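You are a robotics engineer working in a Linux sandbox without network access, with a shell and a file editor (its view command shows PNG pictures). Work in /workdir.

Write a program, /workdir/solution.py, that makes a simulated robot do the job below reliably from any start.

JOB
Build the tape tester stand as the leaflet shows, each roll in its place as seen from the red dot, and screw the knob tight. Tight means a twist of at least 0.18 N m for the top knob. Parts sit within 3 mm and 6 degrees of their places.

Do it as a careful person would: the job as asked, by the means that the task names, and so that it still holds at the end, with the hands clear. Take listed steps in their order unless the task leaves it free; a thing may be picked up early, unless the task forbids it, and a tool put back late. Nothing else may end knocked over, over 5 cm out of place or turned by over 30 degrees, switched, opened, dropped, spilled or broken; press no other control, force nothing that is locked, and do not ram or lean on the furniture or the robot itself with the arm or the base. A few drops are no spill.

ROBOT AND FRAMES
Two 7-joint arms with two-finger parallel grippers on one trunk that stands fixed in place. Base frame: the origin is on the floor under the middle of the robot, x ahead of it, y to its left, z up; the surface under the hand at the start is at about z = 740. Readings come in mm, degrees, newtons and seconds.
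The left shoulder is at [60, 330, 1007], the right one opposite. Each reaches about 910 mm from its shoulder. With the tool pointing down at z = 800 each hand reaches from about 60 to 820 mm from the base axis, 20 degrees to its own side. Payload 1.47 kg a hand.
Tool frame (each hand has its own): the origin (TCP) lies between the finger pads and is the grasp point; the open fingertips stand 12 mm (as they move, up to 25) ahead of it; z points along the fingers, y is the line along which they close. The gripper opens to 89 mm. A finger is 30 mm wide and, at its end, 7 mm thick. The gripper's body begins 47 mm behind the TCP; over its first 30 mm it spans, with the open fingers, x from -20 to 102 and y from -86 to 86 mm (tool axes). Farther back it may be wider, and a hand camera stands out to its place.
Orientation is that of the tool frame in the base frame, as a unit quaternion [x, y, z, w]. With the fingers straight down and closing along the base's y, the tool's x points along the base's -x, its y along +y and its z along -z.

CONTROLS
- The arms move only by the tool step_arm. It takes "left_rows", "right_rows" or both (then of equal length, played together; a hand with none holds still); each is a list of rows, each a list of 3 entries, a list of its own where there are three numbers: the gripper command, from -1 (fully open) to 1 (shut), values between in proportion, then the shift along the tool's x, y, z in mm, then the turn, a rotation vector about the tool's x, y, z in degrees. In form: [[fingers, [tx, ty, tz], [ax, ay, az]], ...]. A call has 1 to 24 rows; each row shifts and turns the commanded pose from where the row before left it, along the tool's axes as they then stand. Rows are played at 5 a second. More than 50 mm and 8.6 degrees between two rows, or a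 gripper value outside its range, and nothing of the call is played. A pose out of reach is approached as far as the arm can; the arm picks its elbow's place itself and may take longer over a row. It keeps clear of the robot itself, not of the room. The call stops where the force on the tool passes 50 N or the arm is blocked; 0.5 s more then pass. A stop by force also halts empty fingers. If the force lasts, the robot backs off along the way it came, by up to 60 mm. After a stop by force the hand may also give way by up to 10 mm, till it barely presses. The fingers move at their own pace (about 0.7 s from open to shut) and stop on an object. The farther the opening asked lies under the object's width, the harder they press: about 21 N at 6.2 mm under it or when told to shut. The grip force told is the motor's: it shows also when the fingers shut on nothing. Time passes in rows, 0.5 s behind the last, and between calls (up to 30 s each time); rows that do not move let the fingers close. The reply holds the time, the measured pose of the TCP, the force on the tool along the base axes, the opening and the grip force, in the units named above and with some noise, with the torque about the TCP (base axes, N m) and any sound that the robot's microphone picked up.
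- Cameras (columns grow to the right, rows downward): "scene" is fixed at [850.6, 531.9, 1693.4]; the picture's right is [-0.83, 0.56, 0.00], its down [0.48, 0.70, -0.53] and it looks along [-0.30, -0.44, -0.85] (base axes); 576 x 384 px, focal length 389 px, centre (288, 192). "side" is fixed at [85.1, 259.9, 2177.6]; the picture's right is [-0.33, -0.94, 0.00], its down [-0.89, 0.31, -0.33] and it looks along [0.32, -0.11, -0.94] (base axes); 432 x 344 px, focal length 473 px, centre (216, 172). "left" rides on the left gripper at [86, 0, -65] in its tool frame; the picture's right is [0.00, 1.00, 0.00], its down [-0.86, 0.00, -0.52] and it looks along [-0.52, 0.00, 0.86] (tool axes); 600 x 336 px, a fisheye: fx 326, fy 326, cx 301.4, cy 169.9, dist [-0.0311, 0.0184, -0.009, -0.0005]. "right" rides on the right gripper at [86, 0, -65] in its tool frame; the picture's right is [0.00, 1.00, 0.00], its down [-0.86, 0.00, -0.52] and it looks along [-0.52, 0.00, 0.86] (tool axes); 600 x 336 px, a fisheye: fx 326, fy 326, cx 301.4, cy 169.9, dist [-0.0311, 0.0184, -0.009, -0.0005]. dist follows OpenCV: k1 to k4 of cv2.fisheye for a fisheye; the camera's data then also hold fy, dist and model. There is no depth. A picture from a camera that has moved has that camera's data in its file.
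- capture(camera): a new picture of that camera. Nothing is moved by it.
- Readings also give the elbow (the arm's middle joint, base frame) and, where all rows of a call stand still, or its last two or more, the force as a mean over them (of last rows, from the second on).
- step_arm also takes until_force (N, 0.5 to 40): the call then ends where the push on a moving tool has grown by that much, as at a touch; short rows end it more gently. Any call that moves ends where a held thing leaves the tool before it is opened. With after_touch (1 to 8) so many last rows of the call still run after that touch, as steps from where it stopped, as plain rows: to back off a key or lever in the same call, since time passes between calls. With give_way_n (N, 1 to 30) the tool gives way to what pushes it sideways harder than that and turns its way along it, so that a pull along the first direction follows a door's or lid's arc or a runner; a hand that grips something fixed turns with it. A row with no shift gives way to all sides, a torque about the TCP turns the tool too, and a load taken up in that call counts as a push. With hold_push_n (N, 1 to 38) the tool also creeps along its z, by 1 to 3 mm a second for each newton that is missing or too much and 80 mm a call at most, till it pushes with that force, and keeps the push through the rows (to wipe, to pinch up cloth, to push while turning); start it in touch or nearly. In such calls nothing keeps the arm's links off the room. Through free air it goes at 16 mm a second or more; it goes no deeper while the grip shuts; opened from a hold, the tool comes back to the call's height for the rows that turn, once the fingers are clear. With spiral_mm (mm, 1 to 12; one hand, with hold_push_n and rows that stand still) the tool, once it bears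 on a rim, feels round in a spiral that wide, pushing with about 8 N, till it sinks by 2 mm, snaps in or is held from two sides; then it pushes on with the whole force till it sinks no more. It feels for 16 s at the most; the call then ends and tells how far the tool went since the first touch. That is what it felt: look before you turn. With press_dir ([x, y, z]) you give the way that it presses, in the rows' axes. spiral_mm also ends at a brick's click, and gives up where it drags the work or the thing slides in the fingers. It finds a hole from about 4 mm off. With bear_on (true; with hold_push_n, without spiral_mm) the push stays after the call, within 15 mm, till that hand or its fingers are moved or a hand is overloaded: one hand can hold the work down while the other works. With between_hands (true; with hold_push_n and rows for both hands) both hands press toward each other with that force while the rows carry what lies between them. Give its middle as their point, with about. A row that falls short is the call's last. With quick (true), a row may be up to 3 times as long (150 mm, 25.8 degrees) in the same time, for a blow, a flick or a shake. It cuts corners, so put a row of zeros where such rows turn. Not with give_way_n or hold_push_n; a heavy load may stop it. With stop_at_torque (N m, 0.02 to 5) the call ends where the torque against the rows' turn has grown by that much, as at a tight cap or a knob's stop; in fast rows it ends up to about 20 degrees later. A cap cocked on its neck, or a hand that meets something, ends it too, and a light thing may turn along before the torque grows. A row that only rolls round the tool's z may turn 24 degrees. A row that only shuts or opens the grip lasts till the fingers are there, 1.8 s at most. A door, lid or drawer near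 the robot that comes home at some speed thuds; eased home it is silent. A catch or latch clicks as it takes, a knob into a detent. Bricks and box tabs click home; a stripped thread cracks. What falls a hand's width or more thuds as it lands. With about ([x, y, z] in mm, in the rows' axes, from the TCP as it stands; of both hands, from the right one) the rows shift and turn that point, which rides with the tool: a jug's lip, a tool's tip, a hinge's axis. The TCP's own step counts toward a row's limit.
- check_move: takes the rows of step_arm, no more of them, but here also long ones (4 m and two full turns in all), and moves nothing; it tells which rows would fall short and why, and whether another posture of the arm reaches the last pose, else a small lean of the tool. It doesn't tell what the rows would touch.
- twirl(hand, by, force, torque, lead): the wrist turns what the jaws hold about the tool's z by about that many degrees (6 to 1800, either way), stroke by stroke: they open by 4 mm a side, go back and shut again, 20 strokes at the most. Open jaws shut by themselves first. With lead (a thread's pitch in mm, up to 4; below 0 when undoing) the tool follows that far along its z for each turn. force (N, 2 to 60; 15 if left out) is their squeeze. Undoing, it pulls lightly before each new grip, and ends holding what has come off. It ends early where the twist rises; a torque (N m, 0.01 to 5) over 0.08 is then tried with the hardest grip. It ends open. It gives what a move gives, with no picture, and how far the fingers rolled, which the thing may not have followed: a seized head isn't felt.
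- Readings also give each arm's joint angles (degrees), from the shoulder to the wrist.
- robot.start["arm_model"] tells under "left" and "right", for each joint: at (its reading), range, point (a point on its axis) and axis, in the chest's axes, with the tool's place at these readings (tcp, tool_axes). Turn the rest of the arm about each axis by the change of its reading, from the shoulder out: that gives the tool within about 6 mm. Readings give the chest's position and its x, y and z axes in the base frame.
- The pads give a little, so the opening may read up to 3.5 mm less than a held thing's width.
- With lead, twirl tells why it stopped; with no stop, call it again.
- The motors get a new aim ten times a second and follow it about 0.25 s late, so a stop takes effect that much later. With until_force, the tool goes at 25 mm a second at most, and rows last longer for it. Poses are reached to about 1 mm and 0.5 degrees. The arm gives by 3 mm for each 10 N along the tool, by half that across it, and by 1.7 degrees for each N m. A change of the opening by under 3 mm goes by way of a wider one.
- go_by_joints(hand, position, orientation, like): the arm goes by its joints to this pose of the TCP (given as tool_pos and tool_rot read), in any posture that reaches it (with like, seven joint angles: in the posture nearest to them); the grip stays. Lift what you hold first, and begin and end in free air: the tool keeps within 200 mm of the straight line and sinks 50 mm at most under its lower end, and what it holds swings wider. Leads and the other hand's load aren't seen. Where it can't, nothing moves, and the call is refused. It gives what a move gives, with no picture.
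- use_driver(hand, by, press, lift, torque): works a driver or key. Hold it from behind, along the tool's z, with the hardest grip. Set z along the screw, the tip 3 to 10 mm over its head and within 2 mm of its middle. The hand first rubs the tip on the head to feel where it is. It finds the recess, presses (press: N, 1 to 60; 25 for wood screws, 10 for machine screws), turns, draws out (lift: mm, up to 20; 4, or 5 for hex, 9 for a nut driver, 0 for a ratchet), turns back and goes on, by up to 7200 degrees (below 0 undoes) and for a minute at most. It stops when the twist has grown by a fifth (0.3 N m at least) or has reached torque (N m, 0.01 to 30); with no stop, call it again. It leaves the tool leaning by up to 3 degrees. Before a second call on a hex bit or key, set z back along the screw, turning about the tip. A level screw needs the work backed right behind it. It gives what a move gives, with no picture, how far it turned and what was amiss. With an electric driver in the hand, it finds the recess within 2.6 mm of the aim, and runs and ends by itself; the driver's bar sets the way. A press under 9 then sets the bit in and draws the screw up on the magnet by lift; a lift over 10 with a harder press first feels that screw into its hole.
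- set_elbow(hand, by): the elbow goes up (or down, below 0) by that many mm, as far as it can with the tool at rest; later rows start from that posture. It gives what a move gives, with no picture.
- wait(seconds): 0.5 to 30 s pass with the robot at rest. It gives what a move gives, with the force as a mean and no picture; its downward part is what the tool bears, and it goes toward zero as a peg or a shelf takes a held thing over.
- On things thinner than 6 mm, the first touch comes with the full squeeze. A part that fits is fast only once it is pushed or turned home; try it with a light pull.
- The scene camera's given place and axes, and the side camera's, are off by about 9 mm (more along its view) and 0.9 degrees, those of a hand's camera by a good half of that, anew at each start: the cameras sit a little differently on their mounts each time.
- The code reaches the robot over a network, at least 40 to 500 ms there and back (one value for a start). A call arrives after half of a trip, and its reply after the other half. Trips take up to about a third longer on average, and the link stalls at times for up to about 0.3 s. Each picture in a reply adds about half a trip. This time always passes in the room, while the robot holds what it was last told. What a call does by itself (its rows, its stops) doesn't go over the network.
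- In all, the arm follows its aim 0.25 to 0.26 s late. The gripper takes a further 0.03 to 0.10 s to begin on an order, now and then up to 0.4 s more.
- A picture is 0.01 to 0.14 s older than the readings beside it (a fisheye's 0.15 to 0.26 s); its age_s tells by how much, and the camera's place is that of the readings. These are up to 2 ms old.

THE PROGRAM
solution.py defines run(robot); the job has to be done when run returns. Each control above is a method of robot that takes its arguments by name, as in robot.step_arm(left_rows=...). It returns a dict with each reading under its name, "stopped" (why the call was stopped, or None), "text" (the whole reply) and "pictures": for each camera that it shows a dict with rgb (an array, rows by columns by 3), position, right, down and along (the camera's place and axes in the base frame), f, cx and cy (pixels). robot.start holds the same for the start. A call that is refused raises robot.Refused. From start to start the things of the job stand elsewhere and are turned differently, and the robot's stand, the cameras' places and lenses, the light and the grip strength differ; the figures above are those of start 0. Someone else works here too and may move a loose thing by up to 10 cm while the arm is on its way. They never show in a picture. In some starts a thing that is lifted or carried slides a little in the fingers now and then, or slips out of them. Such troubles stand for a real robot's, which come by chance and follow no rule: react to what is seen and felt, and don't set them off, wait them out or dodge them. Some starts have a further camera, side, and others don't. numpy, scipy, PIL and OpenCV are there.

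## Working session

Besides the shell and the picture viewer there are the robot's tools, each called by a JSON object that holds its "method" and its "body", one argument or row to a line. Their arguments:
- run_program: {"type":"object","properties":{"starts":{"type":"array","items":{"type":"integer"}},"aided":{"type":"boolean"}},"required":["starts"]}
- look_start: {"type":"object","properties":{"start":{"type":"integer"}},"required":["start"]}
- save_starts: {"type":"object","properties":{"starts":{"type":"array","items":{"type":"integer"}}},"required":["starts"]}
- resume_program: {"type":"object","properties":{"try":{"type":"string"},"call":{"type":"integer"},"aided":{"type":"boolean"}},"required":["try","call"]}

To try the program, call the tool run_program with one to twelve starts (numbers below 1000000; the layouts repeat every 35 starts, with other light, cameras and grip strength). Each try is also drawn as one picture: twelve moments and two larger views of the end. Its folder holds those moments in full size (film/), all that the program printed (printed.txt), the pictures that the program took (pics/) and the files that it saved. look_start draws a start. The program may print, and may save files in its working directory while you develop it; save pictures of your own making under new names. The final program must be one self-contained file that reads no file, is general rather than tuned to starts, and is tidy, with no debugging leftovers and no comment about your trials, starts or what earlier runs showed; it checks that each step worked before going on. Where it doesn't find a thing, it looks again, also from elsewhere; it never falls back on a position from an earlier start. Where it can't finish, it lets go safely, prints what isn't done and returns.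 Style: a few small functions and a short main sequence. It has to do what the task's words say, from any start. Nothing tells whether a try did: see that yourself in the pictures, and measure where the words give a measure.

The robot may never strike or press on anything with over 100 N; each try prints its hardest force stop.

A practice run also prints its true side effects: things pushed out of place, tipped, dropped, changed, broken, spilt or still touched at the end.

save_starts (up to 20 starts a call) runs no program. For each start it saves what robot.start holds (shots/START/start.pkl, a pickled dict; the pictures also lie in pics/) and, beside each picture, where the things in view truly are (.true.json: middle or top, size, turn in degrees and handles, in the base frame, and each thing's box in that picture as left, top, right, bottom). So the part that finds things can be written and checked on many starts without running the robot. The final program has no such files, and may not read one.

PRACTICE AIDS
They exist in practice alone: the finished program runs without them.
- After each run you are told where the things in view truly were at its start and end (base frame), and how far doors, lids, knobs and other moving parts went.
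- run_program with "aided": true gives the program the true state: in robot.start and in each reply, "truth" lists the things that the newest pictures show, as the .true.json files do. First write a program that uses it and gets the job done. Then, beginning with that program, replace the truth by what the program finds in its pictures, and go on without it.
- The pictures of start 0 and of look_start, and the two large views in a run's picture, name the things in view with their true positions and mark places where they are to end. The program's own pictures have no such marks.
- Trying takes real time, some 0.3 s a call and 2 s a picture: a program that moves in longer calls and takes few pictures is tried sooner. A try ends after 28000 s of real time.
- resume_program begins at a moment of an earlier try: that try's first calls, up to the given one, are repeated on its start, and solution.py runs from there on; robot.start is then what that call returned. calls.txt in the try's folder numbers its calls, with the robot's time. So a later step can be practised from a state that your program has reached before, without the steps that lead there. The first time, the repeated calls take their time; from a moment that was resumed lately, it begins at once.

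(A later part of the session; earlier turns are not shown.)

```bash
cd /workdir; cat src/30_fit.py src/40_world.py
```

```text
# --------------------------------------------------------------- measuring
# A thing's place is [x, y, z, tilt about x, tilt about y, yaw] of the middle of its
# base. Its outline has a row for each edge point: the point, the outward direction,
# the colour that grows outward (none: any change), and the range of viewing slopes
# (outward over upward) from which it shows.

ANY, DARK, PALE, WOOD, RED = (0, 0, 0), (0.2, 0.4, 0.4), (-0.3, -0.35, -0.35), (-0.7, 0, 0.7), (-0.7, 0.7, 0)
WHOLE, NEAR, FAR = (-99, 99), (0.08, 99), (-99, 0)


def loop(height, radius, colour, slopes=WHOLE, centre=0.0):
    out = circle(0.0, 1.0, int(10 + 1.6 * radius))
    return np.c_[centre + height * UP + radius * out, out, np.tile([*colour, *slopes], (len(out), 1))]


def square(height, width, colour):
    out = np.repeat(circle(0.0, 1.0, 4), 6, 0)
    along = np.tile(np.linspace(-0.35, 0.35, 6), 4)[:, None] * np.cross(UP, out)
    return np.c_[height * UP + width * (out / 2 + along), out, np.tile([*colour, *WHOLE], (len(out), 1))]


def slot(tier, index):
    """The middle of a hole's mouth, in the frame of the foot (tier 0) or the shelf (tier 1)."""
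    rho, height = ((50.8, 24.0), (43.75, 15.0))[tier]
    return rho * heading(45.0 + 90.0 * index) + height * UP


def peg_outline(centre=0.0):
    return np.vstack([loop(36.5, 12.7, DARK, FAR, centre), loop(38, 11.1, PALE, NEAR, centre)])


RIMS = loop(24, 77.9, WOOD), loop(15, 69.1, WOOD)
RED_DOT = loop(24, 7, RED, WHOLE, 64 * heading(0.0))
BOSS = np.vstack([loop(51, 14.6, ANY), square(51, 12.7, DARK)])


def deck_outline(tier, pegs=()):
    """The foot or the shelf, with the pegs that are on it."""
    edges = [RIMS[tier], (RED_DOT, BOSS)[tier]]
    for index in range(4):
        mouth = slot(tier, index)
        edges.append(peg_outline(mouth - 10 * UP) if index in pegs else loop(0, 13.4, DARK, WHOLE, mouth))
    return np.vstack(edges)


OUTLINES = {
    "foot": deck_outline(0),
    "shelf": deck_outline(1),
    "peg": peg_outline(),
    "roll": np.vstack([loop(20.2, 13.8, DARK), loop(20.2, 16.2, PALE), loop(20.2, 21.55, ANY), loop(0, 21.5, ANY, NEAR)]),
    "knob": np.vstack([loop(26.1, 12, ANY), loop(20, 15.8, ANY, (-0.6, 0)), loop(9.5, 15.5, ANY, (0.08, 0.6))]),
}


def attitude(place):
    tilt = Rotation.from_rotvec(place[..., 3:6] * [1, 1, 0], degrees=True)
    return (tilt * Rotation.from_rotvec(place[..., 5:6] * UP, degrees=True)).as_matrix()


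def placed(points, place):
    return points @ np.swapaxes(attitude(place), -1, -2) + place[..., None, :3]


def in_sight(view, outline, place):
    """The outline's rows that face the camera inside the picture, and their normals there."""
    points, out = placed(outline[:, :3], place), outline[:, 3:6] @ attitude(place).T
    pixels = view.project(points)
    tangent = view.project(points + np.cross(attitude(place)[:, 2], out)) - pixels
    normals = unit(tangent[:, ::-1] * [1, -1])
    normals *= np.sign(dot(normals, view.project(points + out) - pixels))[:, None]
    slope = dot(out, view.eye - points) / ((view.eye - points) @ attitude(place)[:, 2])
    shown = (outline[:, 9] < slope) & (slope < outline[:, 10])
    shown &= ((pixels > 4) & (pixels < np.array(view.rgb.shape[1::-1]) - 5)).all(1)
    return outline[shown], normals[shown]


def contrast(change, outline):
    colour = outline[:, 6:9]
    return np.where(colour.any(1), dot(change, colour), 0.6 * norm(change))


def edges_near(view, outline, place, reach):
    """Look along the outline's normals for edges. Gives the distance to them as a function of the place."""
    outline, normals = in_sight(view, outline, place)
    pixels = view.project(placed(outline[:, :3], place))
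    steps = np.arange(-reach - 2, reach + 2.01, 0.25)
    rgb = view.read(view.rgb, pixels + steps[:, None, None] * normals)
    slope = contrast(4 * gaussian_filter1d(rgb, 2.5, axis=0, order=1), outline)[7:-7]
    best, each = slope[1:-1].argmax(0) + 1, np.arange(len(pixels))
    before, peak, after = (slope[best + k, each] for k in (-1, 0, 1))
    found = (peak >= np.maximum(before, after)) & (peak > 0.008 + 0.02 * rgb.mean((0, 2)))
    shift = steps[7 + best] + 0.125 * (before - after) / np.minimum(before - 2 * peak + after, -1e-9)
    points, normals, edges = outline[found, :3], normals[found], (pixels + shift[:, None] * normals)[found]
    return lambda at: dot(view.project(placed(points, at)) - edges, normals), len(outline)


def rough_fit(view, outline, guess, freedom):
    """Try many places round the guess and keep the one with the most contrast along the outline."""
    outline, normals = in_sight(view, outline, guess)
    random, best = np.random.default_rng(0), guess
    for scale, width in ((1.0, 3.0), (0.4, 2.0), (0.15, 1.5)):
        places = best + scale * random.normal(size=(600, len(freedom))) @ freedom
        pixels = view.project(placed(outline[:, :3], places))
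        outer, inner = (np.log(view.read(view.rgb, pixels + s * width * normals) + 0.12) for s in (1, -1))
        best = places[np.clip(contrast(outer - inner, outline), -0.1, 0.35).mean(1).argmax()]
    return best


def fit(view, outline, guess, freedom):
    """The place that matches the picture, and the share of the outline that it finds there.

    Each row of freedom is a way in which the place may be off, by about that much."""
    if len(in_sight(view, outline, guess)[0]) < 12:
        return guess, 0.0
    place = rough_fit(view, outline, guess, freedom)
    amounts = np.linalg.lstsq(freedom.T, place - guess, rcond=None)[0]
    slack = np.clip(230 / norm(view.eye - guess[:3]), 1, 1.6)
    for reach in (3.0, 2.0, 1.5):
        distance, count = edges_near(view, outline, place, reach * slack)
        amounts = least_squares(lambda u: np.r_[np.arcsinh(distance(guess + u @ freedom) / (0.4 * slack)), u], amounts,
                                loss="soft_l1").x
        place = guess + amounts @ freedom
    return place, (abs(distance(place)) < 0.9 * slack).sum() / count


def freedom(sideways, up=0.0, tilt=0.0, yaw=0.0):
    spread = np.array([sideways, sideways, up, tilt, tilt, yaw])
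    return np.diag(spread)[spread > 0]


def dot_side(views, places):
    """The direction of the red dot from the foot's middle."""
    redness = 0.0
    for view, place in zip(views, places):
        rgb = view.read(view.rgb, view.project(circle(place[:3] + 24 * UP, 64.0, 180)[None]))[0]
        redness += np.log((rgb[:, 0] + 0.1) / (rgb[:, 1] + 0.1))
    return 2.0 * gaussian_filter1d(redness, 2, mode="wrap").argmax()


def hole_phase(view, centre):
    """The shelf's yaw, from the four dark holes."""
    light = view.read(view.rgb[..., 0], view.project(circle(centre + 15 * UP, 43.75, 180)[None]))[0]
    return -np.degrees(np.angle(np.fft.rfft(light)[4])) / 4


def solve_mount(views, places, mount):
    """The camera's mount and the foot's place that agree best with all the views."""
    distances = [edges_near(view, OUTLINES["foot"], place, 1.5)[0] for view, place in zip(views, places)]

    def misfit(unknown):
        for view in views:
            view.set_mount(unknown[:6])
        place = np.array([*unknown[6:8], TABLE, 0, 0, unknown[8]])
        return np.concatenate([distance(place) for distance in distances] + [(unknown[:6] - mount) / [20, 20, 20, 2, 2, 2]])

    start = least_squares(misfit, np.r_[mount, places[0][[0, 1, 5]]]).x
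    best = least_squares(misfit, start, loss="cauchy", f_scale=0.3)
    return best.x[:6], np.array([*best.x[6:8], TABLE, 0, 0, best.x[8]]), np.median(abs(misfit(best.x)))


# --------------------------------------------------------------- the table

@dataclass(frozen=True)
class Kind:
    width: float      # where the fingers take it
    height: float
    radius: float
    tips: tuple       # heights of the fingertips over its base, the best first
    travel: float     # how far it goes down from the first touch to its seat


KINDS = {"peg": Kind(26, 38, 13, (16,), 10), "roll": Kind(43, 20, 21.5, (5, 10, 14), 28),
         "shelf": Kind(29, 51, 69, (26,), 61), "knob": Kind(31, 26, 16, (7, 13), 10)}
# Hue and saturation of the tapes, and each tier's rolls anticlockwise from the red dot.
TAPES = {"red": (3, 0.56), "orange": (29, 0.6), "yellow": (48, 0.57), "green": (102, 0.36),
         "teal": (181, 0.42), "blue": (224, 0.43), "purple": (275, 0.42), "pink": (342, 0.24)}
TIERS = (("yellow", "green", "blue", "red"), ("orange", "teal", "purple", "pink"))
SHELF_SEAT, STUD_TOP = 94.0, 155.0


@dataclass(eq=False)
class Part:
    kind: str
    place: np.ndarray
    name: str


@dataclass
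class Stand:
    """What is built so far. The decks are the places of the foot and, later, the shelf."""
    decks: list
    pegs: tuple = field(default_factory=lambda: ([], []))
    rolls: tuple = field(default_factory=lambda: ([], []))

    def outline(self):
        tier = len(self.decks) - 1
        return deck_outline(tier, self.pegs[tier])

    def move_to(self, place):
        shift = place - self.decks[-1]
        self.decks = [deck + shift * [1, 1, 0, 0, 0, 1] for deck in self.decks[:-1]] + [place]

    def seat(self, kind, index):
        """The place where a part belongs."""
        deck = self.decks[-1]
        if kind in ("shelf", "knob"):
            return deck + [0, 0, SHELF_SEAT if kind == "shelf" else KINDS["shelf"].height, 0, 0, 0]
        mouth = placed(slot(len(self.decks) - 1, index)[None], deck)[0]
        return np.r_[mouth - (10 * UP if kind == "peg" else 0), 0, 0, 0]

    def blocks(self):
        foot = self.decks[0]
        rows = [column(foot, r, h) for r, h in ((78, 24), (13, SHELF_SEAT), (9, 141), (5, STUD_TOP))]
        rows += [column(shelf, r, h) for shelf in self.decks[1:] for r, h in ((69, 15), (15, 51))]
        for tier, deck in enumerate(self.decks):
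            mouths = placed(np.array([slot(tier, index) for index in range(4)]), deck)
            rows += [column(mouths[index], 13, 28) for index in self.pegs[tier]]
            rows += [column(mouths[index], 21.5, 20) for index in self.rolls[tier]]
        return rows


def column(base, radius, height):
    return wall(base, base, radius, base[2] + height)


def wall(start, end, radius, top):
    """Everything under top and within radius of a line on the table is blocked."""
    return [*start[:2], *end[:2], radius, top]


@dataclass
class World:
    stand: Stand
    wanted: list
    loose: list = field(default_factory=list)
    trays: list = field(default_factory=list)
    leaflet: np.ndarray = None
    back: float = 0.0         # the way in which the leaflet leans
    right_wall: float = -460.0

    def behind_leaflet(self, points):
        return dot((points - self.leaflet) * [1, 1, 0], heading(self.back))

    def tray_depth(self, point):
        """How far inside a tray the point lies; below 0 if outside."""
        return max([cv2.pointPolygonTest(tray.astype(np.float32), point[:2].tolist(), True) for tray in self.trays],
                   default=-1000)

    def blocks(self, without=None):
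        back, left = heading(self.back), heading(self.back + 90)
        rows = self.stand.blocks()
        for part in self.loose:
            if part is not without and part.kind == "shelf":
                rows += [column(part.place, 69, 15), column(part.place, 15, 51)]
            elif part is not without:
                rows.append(column(part.place, KINDS[part.kind].radius, KINDS[part.kind].height))
        rows += [wall(tray[k - 1], tray[k], 6, TABLE + 11) for tray in self.trays for k in range(4)]
        rows += [wall(self.leaflet + d * back - 215 * left, self.leaflet + d * back + 215 * left, 8, TABLE + 1.8 * d + 12)
                 for d in range(5, 160, 10)]
        rows.append(wall(self.leaflet + 285 * back - 900 * left, self.leaflet + 285 * back + 900 * left, 100, 3000))
        rows.append(wall((0, self.right_wall - 100), (1200, self.right_wall - 100), 100, 3000))
        return np.array(rows)


def best_view(views, point):
    def merit(view):
        rim = view.project(circle(point + 20 * UP, 25.0, 12)[None])
        return view.read(view.clear, rim).min() + unit(view.eye - point)[2]
    return max(views, key=merit)


def measure(view, kind, place, spread=3.0):
    return fit(view, OUTLINES[kind], place, freedom(spread, yaw=spread * (kind == "shelf")))


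def name_rolls(views, rolls, names):
    """Give each roll the wanted colour that it is most like."""
    def chroma(hue, saturation):
        return saturation * heading(float(hue))

    seen = []
    for roll in rolls:
        view = best_view(views, roll.place[:3])
        tape = np.median(view.read(view.rgb, view.project(circle(roll.place[:3] + 20 * UP, 19.0, 24)[None])), 1)
        seen.append(chroma(*cv2.cvtColor(tape[None], cv2.COLOR_RGB2HSV)[0, 0, :2]))
    cost = norm(np.reshape(seen, (-1, 1, 3)) - np.reshape([chroma(*TAPES[name]) for name in names], (-1, 3))) ** 2
    pairs = zip(*linear_sum_assignment(cost))
    return [Part("roll", rolls[i].place, names[j]) for i, j in pairs if cost[i, j] < 0.3 ** 2]


def find_parts(world, views, cells, like):
    """Fill in the trays and the loose parts that are still wanted."""
    behind, beside = world.behind_leaflet(cells), dot(cells - world.leaflet, heading(world.back + 90))
    free = (behind < 150) & ((behind < -8) | (abs(beside) > 218)) & (norm(cells - world.stand.decks[0][:3]) > 86)
    shelves = peaks(cells, like["shelf"] * free, 0.65, 100)[:"shelf" in world.wanted]
    for centre in shelves:
        free &= norm(cells - centre) > 76
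    world.trays = find_trays(cells, like["tray"] * free)
    world.loose = []
    for kind, least in (("shelf", 0), ("peg", 0.7), ("roll", 0.4), ("knob", 0.4)):
        found = []
        for centre in shelves if kind == "shelf" else peaks(cells, like[kind] * free, least, 24)[:14]:
            view = best_view(views, centre)
            floor = TABLE + 4 * (world.tray_depth(centre) > 0)
            place, share = measure(view, kind, np.r_[centre[:2], floor, 0, 0, hole_phase(view, centre)])
            if share > 0.55:
                found.append(Part(kind, place, kind))
                free &= norm((cells - place[:3])[..., :2]) > KINDS[kind].radius + 10
        colours = [name for name in world.wanted if name in TAPES]
        world.loose += name_rolls(views, found, colours) if kind == "roll" else found[:world.wanted.count(kind)]
    world.right_wall = min([world.right_wall] + [part.place[1] - 120 for part in world.loose])


def scan(view, outline, guess, span=120):
    """The level shift of a round outline that gives the most contrast."""
    outline, normals = in_sight(view, outline, guess)
    steps = np.arange(-span, span + 1, 3.0)
    shifts = np.stack(np.meshgrid(steps, steps, [0.0]), -1).reshape(-1, 1, 3)
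    pixels = view.project(placed(outline[:, :3], guess) + shifts)
    outer, inner = (np.log(view.read(view.rgb, pixels + s * 3 * normals) + 0.12) for s in (1, -1))
    return guess + np.r_[shifts[np.clip(contrast(outer - inner, outline), -0.1, 0.35).sum(1).argmax(), 0], 0, 0, 0]


def find_stand(view, stand, least=0.4):
    """Measure the stand where it was, else search round there. Gives how far it has moved."""
    before, tier, outline = stand.decks[-1], len(stand.decks) - 1, stand.outline()
    place, share = fit(view, outline, before, freedom(1.5, yaw=1.5))
    if share < least:
        rim = RIMS[tier]
        centre = fit(view, rim, scan(view, rim, before), freedom(3))[0]
        tries = [fit(view, outline, centre + [0, 0, 0, 0, 0, turn], freedom(1.5, yaw=4)) for turn in range(-40, 41, 10)]
        place, share = max(tries, key=lambda t: t[1])
    if share < least:
        raise Trouble("the stand is not in sight")
    stand.move_to(place)
    return norm(place[:2] - before[:2]) + abs(place[5] - before[5])
```

```bash
cd /workdir; cat src/50_plan.py src/60_hand.py
```

```text
# ---------------------------------------------------------------- planning

LEANS = (-15.0, 0.0, 12.0, 25.0, 35.0, 43.0, 50.0)
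YAWS = np.arange(0.0, 360.0, 10.0)
CRUISE, STROKE = 985.0, 300.0
PULLS = (0, 30, -30, 60, -60, 90, 120, 150, 180, 210, 240)
PARKED = {"left": np.array([350.0, 600, 1100, 0, 0]), "right": np.array([380.0, -330, 1150, 0, 0])}


@dataclass
class Hold:
    """How a part sits in the hand: its base in the tool frame, the lean at which it is upright, its yaw there."""
    kind: str
    offset: np.ndarray
    lean: float
    twist: float = 0.0

    def pose(self, base, yaw):
        """The hand's pose, or poses, with the part's base there."""
        pose = np.stack(np.broadcast_arrays(0.0, 0.0, 0.0, yaw, self.lean), -1)
        pose[..., :3] = base[:3] - tool_axes(pose) @ self.offset
        return pose

    def place(self, pose):
        return np.r_[pose[:3] + tool_axes(pose) @ self.offset, 0, 0, pose[3] + self.twist]

    def balls(self):
        rim = circle(11 * UP, KINDS[self.kind].radius - 9, 16) @ tool_axes(np.array([0, 0, 0, 0, self.lean]))
        return np.c_[self.offset + rim, np.full(16, 11)]


def finger_length(opening):
    return np.interp(opening, [26, 45, 65, 89], [25, 23.5, 20, 12])


def planned_hold(kind, lean, tips):
    """The hold whose lowest fingertip corner is so far over the part's base."""
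    x, slant = np.clip(-lean / 3, -11, 11), np.radians(lean)
    rise = tips + (15 - abs(x)) * abs(np.sin(slant))
    return Hold(kind, np.array([x - rise * np.sin(slant), 0, finger_length(KINDS[kind].width) + rise * np.cos(slant)]), lean)


def hand_balls(opening, shut_to):
    """Balls (x, y, z, radius) in the tool frame that fill the hand, with the fingers at two openings."""
    balls = [(-44, 0, -92, 19), (-44, 0, -110, 19), (87, 0, -77, 18), (99, 0, -84, 19), (62, 0, -108, 15),
             (0, 0, -170, 42), (0, 0, -210, 46), (0, 0, -250, 52)]
    balls += [(x, y, -62, 17) for x in (-4, 12) for y in (-38, -13, 13, 38)]
    balls += [(x, y, z, 23) for x in (-15, 15) for y in (-32, 0, 32) for z in (-95, -132)]
    for width in (opening, shut_to):
        tip = finger_length(width)
        for s in (1, -1):
            balls += [(x, s * (width / 2 + 4), tip - 3.5, 4) for x in (-12, -6, 0, 6, 12)]
            balls += [(x, s * (width / 2 + 7), tip - z, 8) for x in (-8, 8) for z in (17, 30, 43)]
            balls += [(0, s * (width / 2 + y), tip - z, 13) for y, z in ((22, 52), (36, 72))]
    return np.array(balls, float)


def clearance(side, poses, balls, blocks):
    """The least gap between the hand and anything else, the other hand included."""
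    other = PARKED["left" if side == "right" else "right"]
    blocks = np.vstack([blocks, wall(other - 300 * np.eye(5)[0], other + 60 * np.eye(5)[0], 100, 3000)])
    points = poses[..., None, :3] + balls[:, :3] @ np.swapaxes(tool_axes(poses), -1, -2)
    gap = points[..., 2] - TABLE
    for block in blocks:
        line, off = block[2:4] - block[:2], points[..., :2] - block[:2]
        off = off - np.clip(off @ line / (line @ line + 1e-9), 0, 1)[..., None] * line
        gap = np.minimum(gap, np.hypot(np.maximum(norm(off) - block[4], 0), np.maximum(points[..., 2] - block[5], 0)))
    return (gap - balls[:, 3]).min(-1)


def comfortable(side, pose):
    return posture(side, pose)[1] & (abs(turn_of(side, pose)) < 156)


def turn_of(side, pose):
    """The hand's yaw as counted from the direction of the arm."""
    return wrap(pose[..., 3] - bearing(pose[..., :3] - shoulder(side)))


def shifted(pose, up=0.0, ahead=0.0, left=0.0):
    moved = np.array(pose)
    moved[..., :3] += up * UP + ahead * heading(pose[..., 3]) + left * heading(pose[..., 3] + 90)
    return moved


def way_up(world, side, pose, balls):
    """A free way to cruising height in front of the leaflet: straight up to a bend, then slanting to its top."""
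    inward, height = unit((shoulder(side) - pose[:3]) * [1, 1, 0]), max(CRUISE - pose[2], 0)
    pulls, bends = np.array(list(product(PULLS, (0, 4, 8)))).T
    steps = np.arange(13)[:, None]
    ways = np.tile(pose, (13, len(pulls), 1))
    ways[..., :3] += (pulls * np.maximum(steps - bends, 0) / (12 - bends))[..., None] * inward + steps[..., None] * height / 12 * UP
    possible = (world.behind_leaflet(ways[-1, :, :3]) < 0) & posture(side, ways[1:])[1].all(0)
    tightness = np.maximum(10 - clearance(side, ways[1:], balls, world.blocks()), 0) ** 2
    best = np.argmin(tightness.mean(0) + abs(pulls) / 4 + 1e4 * ~possible)
    return ways[bends[best], best], ways[-1, best]


def discomfort(side, poses, balls, blocks, rise):
    """The cost of working at each of these poses, coming from rise above it."""
    gap = clearance(side, poses, balls, blocks)
    possible = (gap > 1) & comfortable(side, poses) & comfortable(side, shifted(poses, rise))
    return np.where(possible, 30 / np.maximum(gap, 1) + (turn_of(side, poses) / 90) ** 2, np.inf)


def placing_costs(side, hold, seat, yaws, blocks):
    width = KINDS[hold.kind].width
    return discomfort(side, hold.pose(seat, yaws), hand_balls(width + 10, width), blocks, KINDS[hold.kind].travel + 20)


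def plans(world, part, seat, busy):
    """All ways to take the part and put it straight on its seat (if given), the best first."""
    kind, blocks, ways = KINDS[part.kind], world.blocks(part), []
    leans = (0.0,) if part.kind == "knob" and seat is not None else LEANS
    for side, lean, tips in product(SIGN, leans, kind.tips):
        hold = planned_hold(part.kind, lean, tips)
        poses = hold.pose(part.place, YAWS)
        if not posture(side, poses)[1].any():
            continue
        cost = discomfort(side, poses, hand_balls(kind.width + 18, kind.width), blocks, 45)
        if seat is not None and part.kind == "shelf":
            cost += np.tile(placing_costs(side, hold, seat, YAWS + seat[5] - part.place[5], blocks).reshape(4, 9).min(0), 4)
        elif seat is not None:
            cost += placing_costs(side, hold, seat, YAWS, blocks).min()
        cost += ((lean - 22) / 18) ** 2 + (tips - kind.tips[0]) + 2 * (side != busy)
        ways += [(cost[k], side, hold, poses[k]) for k in np.argsort(cost)[:3] if cost[k] < np.inf]
    return sorted(ways, key=lambda way: way[0])


def placing_yaw(world, side, hold, seat):
    if hold.kind == "knob":
        return bearing(seat[:3] - shoulder(side)) + STROKE / 2
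    yaws = seat[5] - hold.twist + np.arange(0.0, 360.0, 90.0) if hold.kind == "shelf" else YAWS
    cost = placing_costs(side, hold, seat, yaws, world.blocks())
    if cost.min() == np.inf:
        raise Trouble(f"the {hold.kind} can't be placed as it is held")
    return yaws[cost.argmin()]


def free_spot(world, side, hold):
    """The hand's pose for setting its part down on bare table, where it is easy to take up again."""
    blocks, foot = world.blocks(), world.stand.decks[0][:3]
    spots = np.stack(np.meshgrid(np.arange(360.0, 640, 20), np.arange(-360.0, 420, 20), [TABLE]), -1).reshape(-1, 3)
    line, off = blocks[:, 2:4] - blocks[:, :2], spots[:, None, :2] - blocks[:, :2]
    off -= np.clip(dot(off, line) / (dot(line, line) + 1e-9), 0, 1)[..., None] * line
    room = (norm(off) - blocks[:, 4]).min(1) - KINDS[hold.kind].radius
    merit = np.minimum(room, 70) - 0.1 * norm(spots - foot) - 0.1 * abs(spots[:, 0] - 420)
    for k in np.argsort(-merit):
        if room[k] > 12 and world.tray_depth(spots[k]) < 0:
            cost = placing_costs(side, hold, spots[k], YAWS, blocks)
            if cost.min() < np.inf:
                return hold.pose(spots[k], YAWS[cost.argmin()])
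    raise Trouble(f"there is no room to set the {hold.kind} down")


# ------------------------------------------------------------------ moving

class Hand:
    """One arm. Its aim is the commanded pose and its pose the measured one."""

    def __init__(self, robot, side):
        self.robot, self.side = robot, side
        self.opening, self.hold, self.mount, self.grey = 89.0, None, None, None
        self.note(robot.start)
        self.aim = self.pose.copy()

    def note(self, reply):
        yaw, pitch, _ = Rotation.from_quat(reply[f"{self.side}_tool_rot"]).as_euler("ZYX", degrees=True)
        self.pose = np.r_[reply[f"{self.side}_tool_pos"], yaw, -pitch]
        self.width, self.squeeze = reply[f"{self.side}_width"], reply[f"{self.side}_grasp_force"]
        self.reply = reply

    def call(self, control, **arguments):
        try:
            self.note(getattr(self.robot, control)(**arguments))
        except self.robot.Refused as refusal:
            raise Trouble(f"{control} was refused: {refusal}")
        if self.reply["stopped"]:
            self.aim = self.pose.copy()
        if self.hold and abs(self.width - KINDS[self.hold.kind].width) > 12:
            kind, self.hold = self.hold.kind, None
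            raise Trouble(f"the {kind} has left the fingers")
        return not self.reply["stopped"]

    def send(self, moves, **options):
        rows = [[1 - 2 * self.opening / 89, *np.array(move, float).tolist()] for move in moves]
        return self.call("step_arm", **{f"{self.side}_rows": rows}, **options)

    def play(self, poses, **options):
        """Go through these poses, one a row. Tells whether the call ran to its end."""
        moves = []
        for pose in poses:
            axes = tool_axes(self.aim)
            turn = Rotation.from_matrix(axes.T @ tool_axes(pose)).as_rotvec(degrees=True)
            moves.append(((pose - self.aim)[:3] @ axes, turn))
            self.aim = np.array(pose)
        return self.send(moves, **options)

    def glide(self, goal, step=20.0, **options):
        """Go in a straight line. Tells whether the hand got there without touching anything."""
        goal = np.r_[goal[:3], self.aim[3] + wrap(goal[3] - self.aim[3]), goal[4]]
        count = int(max(norm((goal - self.aim)[:3]) / step, norm((goal - self.aim)[3:]) / 4) + 0.99)
        poses = np.linspace(self.aim, goal, count + 1)[1:]
        if not all(self.play(poses[k:k + 24], **options) for k in range(0, count, 24)):
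            return False
        if norm((self.pose - goal)[:3]) > 6:
            self.aim = self.pose.copy()
            raise Trouble("the arm fell short")
        return True

    def creep(self, goal, step=8.0):
        if not self.glide(goal, step, until_force=4):
            raise Trouble("the hand met something on its way")

    def roll(self, by, step, **options):
        """Turn about the upright fingers. Tells whether the turn ran to its end."""
        count = int(max(np.ceil(abs(by) / step), 1))
        self.aim = self.aim + [0, 0, 0, by, 0]
        return self.send([([0, 0, 0], [0, 0, -by / count])] * count, **options)

    def grip(self, opening):
        self.opening = opening
        self.play([self.aim])

    def jump(self, pose):
        if not self.call("go_by_joints", hand=self.side, position=pose[:3].tolist(), like=posture(self.side, pose)[0].tolist(),
                         orientation=Rotation.from_matrix(tool_axes(pose)).as_quat().tolist()):
            raise Trouble("the arm was stopped on its way")
        self.aim = np.array(pose)

    def cruise(self, goal):
        """Cross high over the table in short hops, with the wrist turning the way that it can."""
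        ends = [np.r_[pose[:3], turn_of(self.side, pose), pose[4]] for pose in (self.aim, goal)]
        count = int(np.ceil(max(abs(ends[1] - ends[0]) / [300, 300, 300, 70, 40]) - 0.002))
        for pose in np.linspace(*ends, count + 1)[1:-1]:
            pose[3] += bearing(pose[:3] - shoulder(self.side))
            choices = np.array([[*pose[:4], pose[4] + change] for change in (0, -10, 10, -20, 20, -30, -40)])
            for choice in choices[posture(self.side, choices)[1]][:1]:
                self.jump(choice)
        if count:
            self.jump(goal)

    def way_up(self, world, pose):
        width = self.width if self.hold else self.opening
        balls = np.vstack([hand_balls(width, width)] + ([self.hold.balls()] if self.hold else []))
        return way_up(world, self.side, pose, balls)

    def rise(self, world):
        if self.aim[2] < CRUISE - 2 and not all(map(self.glide, self.way_up(world, self.aim))):
            raise Trouble("the hand met something on its way up")

    def travel(self, world, goal):
        """Go up, across and carefully down to the goal; a goal up high may be drawn in to be within reach."""
        bend, top = self.way_up(world, goal)
        self.rise(world)
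        self.cruise(top)
        if goal[2] < CRUISE:
            self.creep(bend)
            self.creep(goal)

    def look(self):
        self.call("wait", seconds=0.5)
        picture = self.robot.capture(camera=self.side)["pictures"][self.side]
        if self.mount is None:
            self.mount = np.r_[stated_axes(picture) @ (picture["position"] - self.pose[:3]), 0, 0, 0]
            self.grey = table_grey(picture)
        return View(picture, self.pose[:3], self.mount, self.grey)


def engage(hands, world, side):
    """Park the other hand and give this one."""
    for hand in hands.values():
        if hand.side != side:
            hand.rise(world)
            hand.cruise(PARKED[hand.side])
    return hands.get(side)
```

```bash
cd /workdir; cat src/70_job.py src/80_run.py src/90_dev.py
```

```text
# ------------------------------------------------------- looking the table over

CELLS = grid([280, -660], [990, 660])
# Turn from the arm's direction, lean, height, and the shift ahead and to the left of the post.
CALIBRATION = ((145, -10, CRUISE, 20, 0), (70, 0, CRUISE, 20, 0), (0, 25, 915, -55, 125), (0, 35, 835, -85, 0),
               (0, 25, 915, -55, -125), (-70, 0, CRUISE, 20, 0))


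def survey(hands, round_=0):
    """Pictures of the whole table, by side; each round takes them from somewhat other places."""
    views = {side: [] for side in hands}
    across = {"left": (290, 190, 390)[round_ % 3], "right": (-250, -320, -150)[round_ % 3]}
    for x, lean in ((480, 15), (610, 22), (745, 27)):
        for side in ("left", "right") if round_ % 3 == 2 else ("right", "left"):
            hands[side].jump(np.array([x, across[side], 1105.0, 0, lean]))
        for side, hand in hands.items():
            views[side].append(hand.look())
    return views


def calibrate(hand, world):
    """Find the camera's true mount, and the foot's place, from several views of the foot."""
    foot, views, places = world.stand.decks[0], [], []
    for turn, lean, height, ahead, left in CALIBRATION:
        yaw = bearing(foot[:3] - shoulder(hand.side)) + turn
        pose = shifted(np.r_[foot[:2], height, yaw, lean], 0, ahead, left)
        if height == CRUISE or comfortable(hand.side, pose):
            hand.travel(world, pose)
            views.append(hand.look())
            place, share = fit(views[-1], RIMS[0], foot, freedom(6, 7))
            if share < 0.5:
                raise Trouble("the foot is not where it was")
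            places.append(place)
    yaw = dot_side(views, places)
    places = [fit(view, OUTLINES["foot"], np.r_[place[:5], yaw], freedom(1, 2, 1, 3))[0] for view, place in zip(views, places)]
    mount, foot, misfit = solve_mount(views, places, hand.mount)
    if misfit > 0.3:
        raise Trouble("the views of the foot disagree")
    hand.mount = mount
    world.stand.move_to(foot)


def get_ready(hands, wanted, round_):
    views = survey(hands, round_)
    like = likeness(views["left"] + views["right"], CELLS)
    sureness, leaflet, back = find_leaflet(CELLS, like["edge"])
    feet = peaks(CELLS, like["foot"] * (CELLS[..., 0] < leaflet[0]), 0.68, 200)
    if not feet or sureness < 0.6:
        raise Trouble("the foot or the leaflet is not in sight")
    world = World(Stand([np.r_[feet[0], 0, 0, 0]]), wanted, leaflet=leaflet, back=back)
    for side in ("right", "left"):
        calibrate(engage(hands, world, side), world)
        for view in views[side]:
            view.set_mount(hands[side].mount)
    take_stock(world, views["left"] + views["right"])
    return world


def take_stock(world, views):
    like = likeness(views, CELLS)
    sureness, leaflet, back = find_leaflet(CELLS, like["edge"])
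    if sureness > 0.6:
        world.leaflet, world.back = leaflet, back
    find_parts(world, views, CELLS, like)


def look_again(hands, world, round_):
    for hand in hands.values():
        hand.rise(world)
        hand.grip(89)
    views = sum(survey(hands, round_).values(), [])
    find_stand(best_view(views, world.stand.decks[-1][:3]), world.stand)
    take_stock(world, views)


# ------------------------------------------------------- taking and placing

def sight(hand, part):
    place, share = measure(hand.look(), part.kind, part.place)
    if share < (0.45 if part.kind == "peg" else 0.33):
        raise Trouble(f"the {part.name} is not where it was")
    part.place = place


def pick(hand, world, part, hold, yaw):
    """Look at the part from just above and again between the fingers, then shut them on it and lift it."""
    width = KINDS[part.kind].width
    hand.rise(world)
    hand.grip(width + 18)
    hand.travel(world, shifted(hold.pose(part.place, yaw), 45))
    sight(hand, part)
    grasp = hold.pose(part.place, yaw)
    if clearance(hand.side, grasp, hand_balls(width + 18, width), world.blocks(part)) < -1:
        raise Trouble(f"there is no room for the fingers at the {part.name}")
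    hand.creep(shifted(grasp, 40))
    hand.creep(grasp, 5)
    sight(hand, part)
    offset = (part.place - np.r_[hand.pose[:3], 0, 0, 0])[:3] @ tool_axes(hand.pose)
    if norm(offset - hold.offset) > 4:
        raise Trouble(f"the {part.name} has shifted")
    hand.grip(0)
    if abs(hand.width - width) > 3:
        hand.grip(width + 18)
        raise Trouble(f"the fingers did not get the {part.name}")
    hand.hold = Hold(part.kind, offset * [1, 0, 1], hold.lean, part.place[5] - yaw)
    world.loose.remove(part)
    hand.glide(shifted(hand.aim, 45), 10)


def check_hold(hand, view):
    """Measure how the part sits in the fingers. Gives how far it has slid."""
    hold, guess = hand.hold, hand.hold.place(hand.pose)
    ahead, left = heading(hand.pose[3]), heading(hand.pose[3] + 90)
    ways = np.array([[*ahead, 0, 0, 0], [*left, 0, 0, 0], [*UP, 0, 0, 0], [0, 0, 0, *-left], [0, 0, 0, *UP]])
    count = 4 + (hold.kind == "shelf")
    firm, slid = (fit(view, OUTLINES[hold.kind], guess, (np.c_[spread] * ways)[:count])
                  for spread in ([0.3, 0.1, 0.5, 0.5, 0.5], [3, 0.3, 4, 6, 1]))
    place, share = slid if firm[1] < min(0.6, slid[1] - 0.15) else firm
    if share < 0.3:
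        raise Trouble(f"the {hold.kind} sits askew in the fingers")
    offset = (place[:3] - hand.pose[:3]) @ tool_axes(hand.pose)
    tilt = dot(place[3:6], -left)
    hand.hold = Hold(hold.kind, offset, hand.pose[4] - tilt if abs(tilt) > 1.5 else hold.lean, place[5] - hand.pose[3])
    return norm(offset - hold.offset) + abs(hand.hold.lean - hold.lean)


def let_go(hand):
    kind, hand.hold = KINDS[hand.hold.kind], None
    hand.grip(kind.width + 10)
    hand.glide(shifted(hand.aim, 35), 8)


def set_down(hand, world):
    """Stand the part in the hand on a free piece of table."""
    pose = free_spot(world, hand.side, hand.hold)
    hand.travel(world, shifted(pose, 30))
    hand.glide(shifted(pose, -4), 3, until_force=3)
    place = hand.hold.place(hand.pose)
    place[2] = TABLE
    let_go(hand)
    return place


def fetch(hands, world, name, index):
    """Take up a part of that name so that it can go to its seat, by way of the table if need be."""
    for _ in range(3):
        busy = max(hands, key=lambda side: norm((hands[side].aim - PARKED[side])[:3]))
        parts = [part for part in world.loose if part.name == name]
        if not parts:
            raise Trouble(f"no {name} is in sight")
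        for seat in (world.stand.seat(parts[0].kind, index), None):
            ways = [(*way, part) for part in parts for way in plans(world, part, seat, busy)]
            if ways:
                break
        else:
            raise Trouble(f"no hand can get at the {name}")
        _, side, hold, pose, part = min(ways, key=lambda way: way[0])
        hand = engage(hands, world, side)
        pick(hand, world, part, hold, pose[3])
        if seat is not None:
            return hand
        world.loose.append(Part(part.kind, set_down(hand, world), name))
    raise Trouble(f"the {name} can't be taken so that it fits")


def lookout(hand, stand, yaw, lean):
    """A high pose from which the camera sees the stand past whatever the hand holds."""
    deck = stand.decks[-1]
    pose = np.r_[deck[:2], CRUISE, yaw, lean]
    eye = tool_axes(pose) @ [86, 0, -65]
    back = dot(eye, heading(yaw)) - (CRUISE + eye[2] - deck[2] - 20) * np.tan(np.radians(24 - lean))
    aside = 175 if hand.hold and hand.hold.kind == "shelf" else 0
    choices = [shifted(pose, 0, -np.clip(back, -80, 140), s * aside) for s in (1, -1)]
    return min(choices, key=lambda p: norm(p[:3] - shoulder(hand.side)) + 1000 * (not comfortable(hand.side, p)))


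def line_up(hand, world, index):
    """Bring the part to just over its seat, measuring both as it goes. Gives the seat."""
    stand, kind = world.stand, hand.hold.kind
    for _ in range(4):
        yaw = placing_yaw(world, hand.side, hand.hold, stand.seat(kind, index))
        hand.travel(world, lookout(hand, stand, yaw, hand.hold.lean))
        view = hand.look()
        if check_hold(hand, view) + find_stand(view, stand) < 5:
            break
    seat = stand.seat(kind, index)
    if kind == "shelf":
        yaw += wrap(4 * (seat[5] - hand.hold.twist - yaw)) / 4
    if kind == "roll":
        peg, share = fit(view, OUTLINES["peg"], seat - [0, 0, 10, 0, 0, 0], freedom(0.3))
        seat[:2] = peg[:2] if share > 0.5 else seat[:2]
    gap = KINDS[kind].travel + 7
    hand.travel(world, shifted(hand.hold.pose(seat, yaw), gap))
    view = hand.look()
    check_hold(hand, view)
    if kind != "shelf":
        deck, share = fit(view, stand.outline(), stand.decks[-1], freedom(0.4, yaw=0.4))
        if share < 0.2:
            raise Trouble("the stand is not where it was")
        seat[:2] += (deck - stand.decks[-1])[:2]
    hand.creep(shifted(hand.hold.pose(seat, yaw), gap - 2))
    return seat


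def push_home(hand, seat):
    """Lower the part to its seat, feeling round for the way in if it catches. Tells whether it is home."""
    home = hand.hold.pose(seat, 0.0)[2]
    for attempt in range(4):
        if attempt == 2:
            hand.play([hand.aim] * 3, hold_push_n=8, spiral_mm=2.5, press_dir=(-UP @ tool_axes(hand.aim)).tolist())
            hand.aim = hand.pose.copy()
        hand.glide(np.r_[hand.aim[:2], home - 4, hand.aim[3:]], 2, until_force=6)
        if hand.pose[2] - home < 2.5:
            return True
    return False


def insert(hand, world, index):
    kind = hand.hold.kind
    for _ in range(3):
        seat = line_up(hand, world, index)
        if push_home(hand, seat):
            return
        hand.glide(shifted(hand.hold.pose(np.r_[hand.hold.place(hand.pose)[:2], seat[2]], hand.aim[3]), KINDS[kind].travel + 12), 4)
    raise Trouble(f"the {kind} does not go in")


def seat_part(hand, world, index):
    """Put the part in, let go of it, and see that it is there."""
    stand, kind, tier = world.stand, hand.hold.kind, len(world.stand.decks) - 1
    insert(hand, world, index)
    place = np.r_[hand.hold.place(hand.pose)[:2], stand.seat(kind, index)[2:]]
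    let_go(hand)
    place, share = fit(hand.look(), OUTLINES[kind], place, freedom(1, 1, yaw=2 * (kind == "shelf")))
    if share < 0.35:
        raise Trouble(f"the {kind} is not seen in its place")
    if kind == "shelf":
        stand.decks.append(place)
    else:
        (stand.pegs if kind == "peg" else stand.rolls)[tier].append(index)


def start_thread(hand, world):
    """Set the knob on the stud and turn it under a light push, till a light pull does not lift it. Gives its seat."""
    for _ in range(3):
        seat = line_up(hand, world, 0)
        if hand.hold.lean:
            raise Trouble("the knob sits askew in the fingers")
        hand.glide(hand.hold.pose(seat, hand.aim[3]), 1.5, until_force=2)
        hand.roll(-STROKE, 13, hold_push_n=5, stop_at_torque=0.2)
        hand.play([shifted(hand.aim, 3)])
        if not hand.play([shifted(hand.aim, up) for up in np.arange(0.7, 16, 0.7)], until_force=4):
            return seat
        hand.jump(hand.pose * [1, 1, 1, 1, 0])
    raise Trouble("the knob does not take the thread")


def wind_back(hand, home):
    hand.grip(KINDS["knob"].width + 13)
    hand.jump(np.r_[home[:3], hand.aim[3], 0])
    hand.roll(turn_of(hand.side, home) - turn_of(hand.side, hand.aim), 23)


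def twist(hand, home, by, step, push, torque):
    """One stroke, pressing with that part of the squeeze so that the stand stays put. Tells whether the torque was reached."""
    hand.grip(0)
    if abs(hand.width - KINDS["knob"].width) > 4:
        raise Trouble("the knob is not between the fingers")
    reached = not hand.roll(-by, step, hold_push_n=push * hand.squeeze, stop_at_torque=torque)
    wind_back(hand, home)
    return reached


def screw_knob(hand, world):
    seat = start_thread(hand, world)
    hand.hold = None
    home = planned_hold("knob", 0.0, 6).pose(seat, bearing(seat[:3] - shoulder(hand.side)) + STROKE / 2)
    wind_back(hand, home)
    if not any(twist(hand, home, STROKE, 15, 0.2, 0.15) and twist(hand, home, 48, 2, 0.32, 0.24) for _ in range(14)):
        raise Trouble("the knob does not get tight")
    twist(hand, home, 24, 2, 0.32, 0.32)
    place, share = fit(hand.look(), OUTLINES["knob"], seat, freedom(1, 2))
    if share < 0.4 or place[2] - seat[2] > 2.5:
        raise Trouble("the knob is not down on the shelf")


# ----------------------------------------------------------------- the job

def tier_steps(tier):
    return [("peg", index) for index in range(4)] + [(name, index) for index, name in enumerate(TIERS[tier])]


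STEPS = tier_steps(0) + [("shelf", 0)] + tier_steps(1) + [("knob", 0)]


def persist(action, tries):
    """Run the action, which is told the number of its round, till it works."""
    for round_ in range(tries):
        try:
            return action(round_)
        except Trouble as trouble:
            print(f"trouble: {trouble}")
    raise Trouble("it did not work out")


def free_hands(hands, world):
    for hand in hands.values():
        if hand.hold:
            set_down(hand, world)


def do_step(hands, world, name, index, round_):
    if round_:
        free_hands(hands, world)
        look_again(hands, world, round_ - 1)
    hand = fetch(hands, world, name, index)
    if name == "knob":
        screw_knob(hand, world)
    else:
        seat_part(hand, world, index)
    world.wanted.remove(name)


def run(robot):
    hands = {side: Hand(robot, side) for side in SIGN}
    wanted, world = [name for name, _ in STEPS], None
    try:
        world = persist(partial(get_ready, hands, wanted), 4)
        for name, index in STEPS:
            persist(partial(do_step, hands, world, name, index), 7)
        print("The stand is built and the knob is tight.")
    except Trouble:
        print("Not done:", ", ".join(wanted))
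    if world:
        with suppress(Trouble):
            free_hands(hands, world)
            engage(hands, world, None)


# ---- development logging (not part of the final program)
import pickle as _pk, sys as _sys, time as _time, traceback as _tb
np.set_printoptions(suppress=True, precision=2, linewidth=220)
_LOG = open("log.txt", "w"); _V = []; _N = [0]; _ST = {}
def _log(*a): print(*a, file=_LOG, flush=True)
def _wrap(name, show, owner=None):
    f = getattr(owner, name) if owner else globals()[name]
    def g(*a, **k):
        r = f(*a, **k); show(r, *a, **k); return r
    setattr(owner, name, g) if owner else globals().__setitem__(name, g)
_call = Hand.call
def _c(self, control, **a):
    _N[0] += 1; aim = self.aim.copy()
    try: return _call(self, control, **a)
    finally:
        r = self.reply; s = self.side; e = self.pose - aim; e[3] = wrap(e[3]); e *= control != "go_by_joints"
        o = {k: v for k, v in a.items() if k not in (s + "_rows", "hand", "position", "like", "orientation", "press_dir", "seconds")}
        extra = [l for l in r.get("text", "").split("\n") if l and not l.startswith(("left_", "right_", "chest", "time", "stopped", "truth")) and "joints allow a turn" not in l]
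        _log(f"#{_N[0]} {r['time_s']} {s[0]} {control[:4]} {o or ''} at {self.pose.round(1)} e {e[:3].round(1)} w {self.width}/{self.squeeze} F {r[s+'_force']}" + (f" T {r[s+'_torque']}" if control == "twirl" or "stop_at_torque" in a else ""), ("TOUCH" if "changed by as much" in (r["stopped"] or "") else (r["stopped"] or "")[:300]), str(extra)[:400] if extra else "")
Hand.call = _c
def _look(v, hand):
    _N[0] += 1; v.n = len(_V)
    _V.append(dict(pic=v.picture, tcp=v.tcp, mount=hand.mount, grey=hand.grey, side=hand.side, pose=hand.pose, call=_N[0], fits=[], hold=hand.hold and vars(hand.hold)))
_wrap("look", _look, Hand)
def _fit(r, view, outline, guess, free):
    who = _sys._getframe(2).f_code.co_name; who = _sys._getframe(3).f_code.co_name if who in ("measure", "<genexpr>") else who
    _V[view.n]["fits"].append(dict(who=who, outline=outline.astype(np.float32), guess=guess.copy(), free=free, place=r[0].copy(), share=r[1]))
    if who != "find_parts": _log(f"   fit v{view.n} {who} {r[0].round(1)} d {r[0] - guess} q {r[1]:.2f}")
_wrap("fit", _fit)
_wrap("solve_mount", lambda r, *a: _log("   mount", *r))
_wrap("take_stock", lambda r, w, v: _log("STOCK", w.leaflet, w.back, [(p.name, *p.place[:3].round().astype(int).tolist()) for p in w.loose]))
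_wrap("find_stand", lambda r, *a: r > 3 and _log("MOVED stand", r))
_wrap("check_hold", lambda r, h, v: r > 2 and _log("SLID", r, h.hold))
_ds = do_step
def do_step(hands, world, name, index, round_):
    _log(f"STEP {name} {index} round {round_} call {_N[0]}"); _ST[_N[0]] = _pk.dumps(dict(
        hands={s: {k: (vars(v) if isinstance(v, Hold) else v) for k, v in vars(h).items() if k not in ("robot", "reply")} for s, h in hands.items()},
        stand=vars(world.stand), loose=[vars(p) for p in world.loose], world={k: v for k, v in vars(world).items() if k not in ("stand", "loose")}, step=(name, index)))
    _ds(hands, world, name, index, round_)
_ti = Trouble.__init__
def _t(self, *a): _log("TROUBLE", *a); _ti(self, *a)
Trouble.__init__ = _t
_run = run
def run(robot):
    t = _time.time()
    try: _run(robot)
    except BaseException: _log(_tb.format_exc()); print(_tb.format_exc()[-700:])
    _log("END real", round(_time.time() - t), "cpu", round(_time.process_time()))
    _pk.dump(_V, open("views.pkl", "wb")); _pk.dump(_ST, open("states.pkl", "wb"))
```

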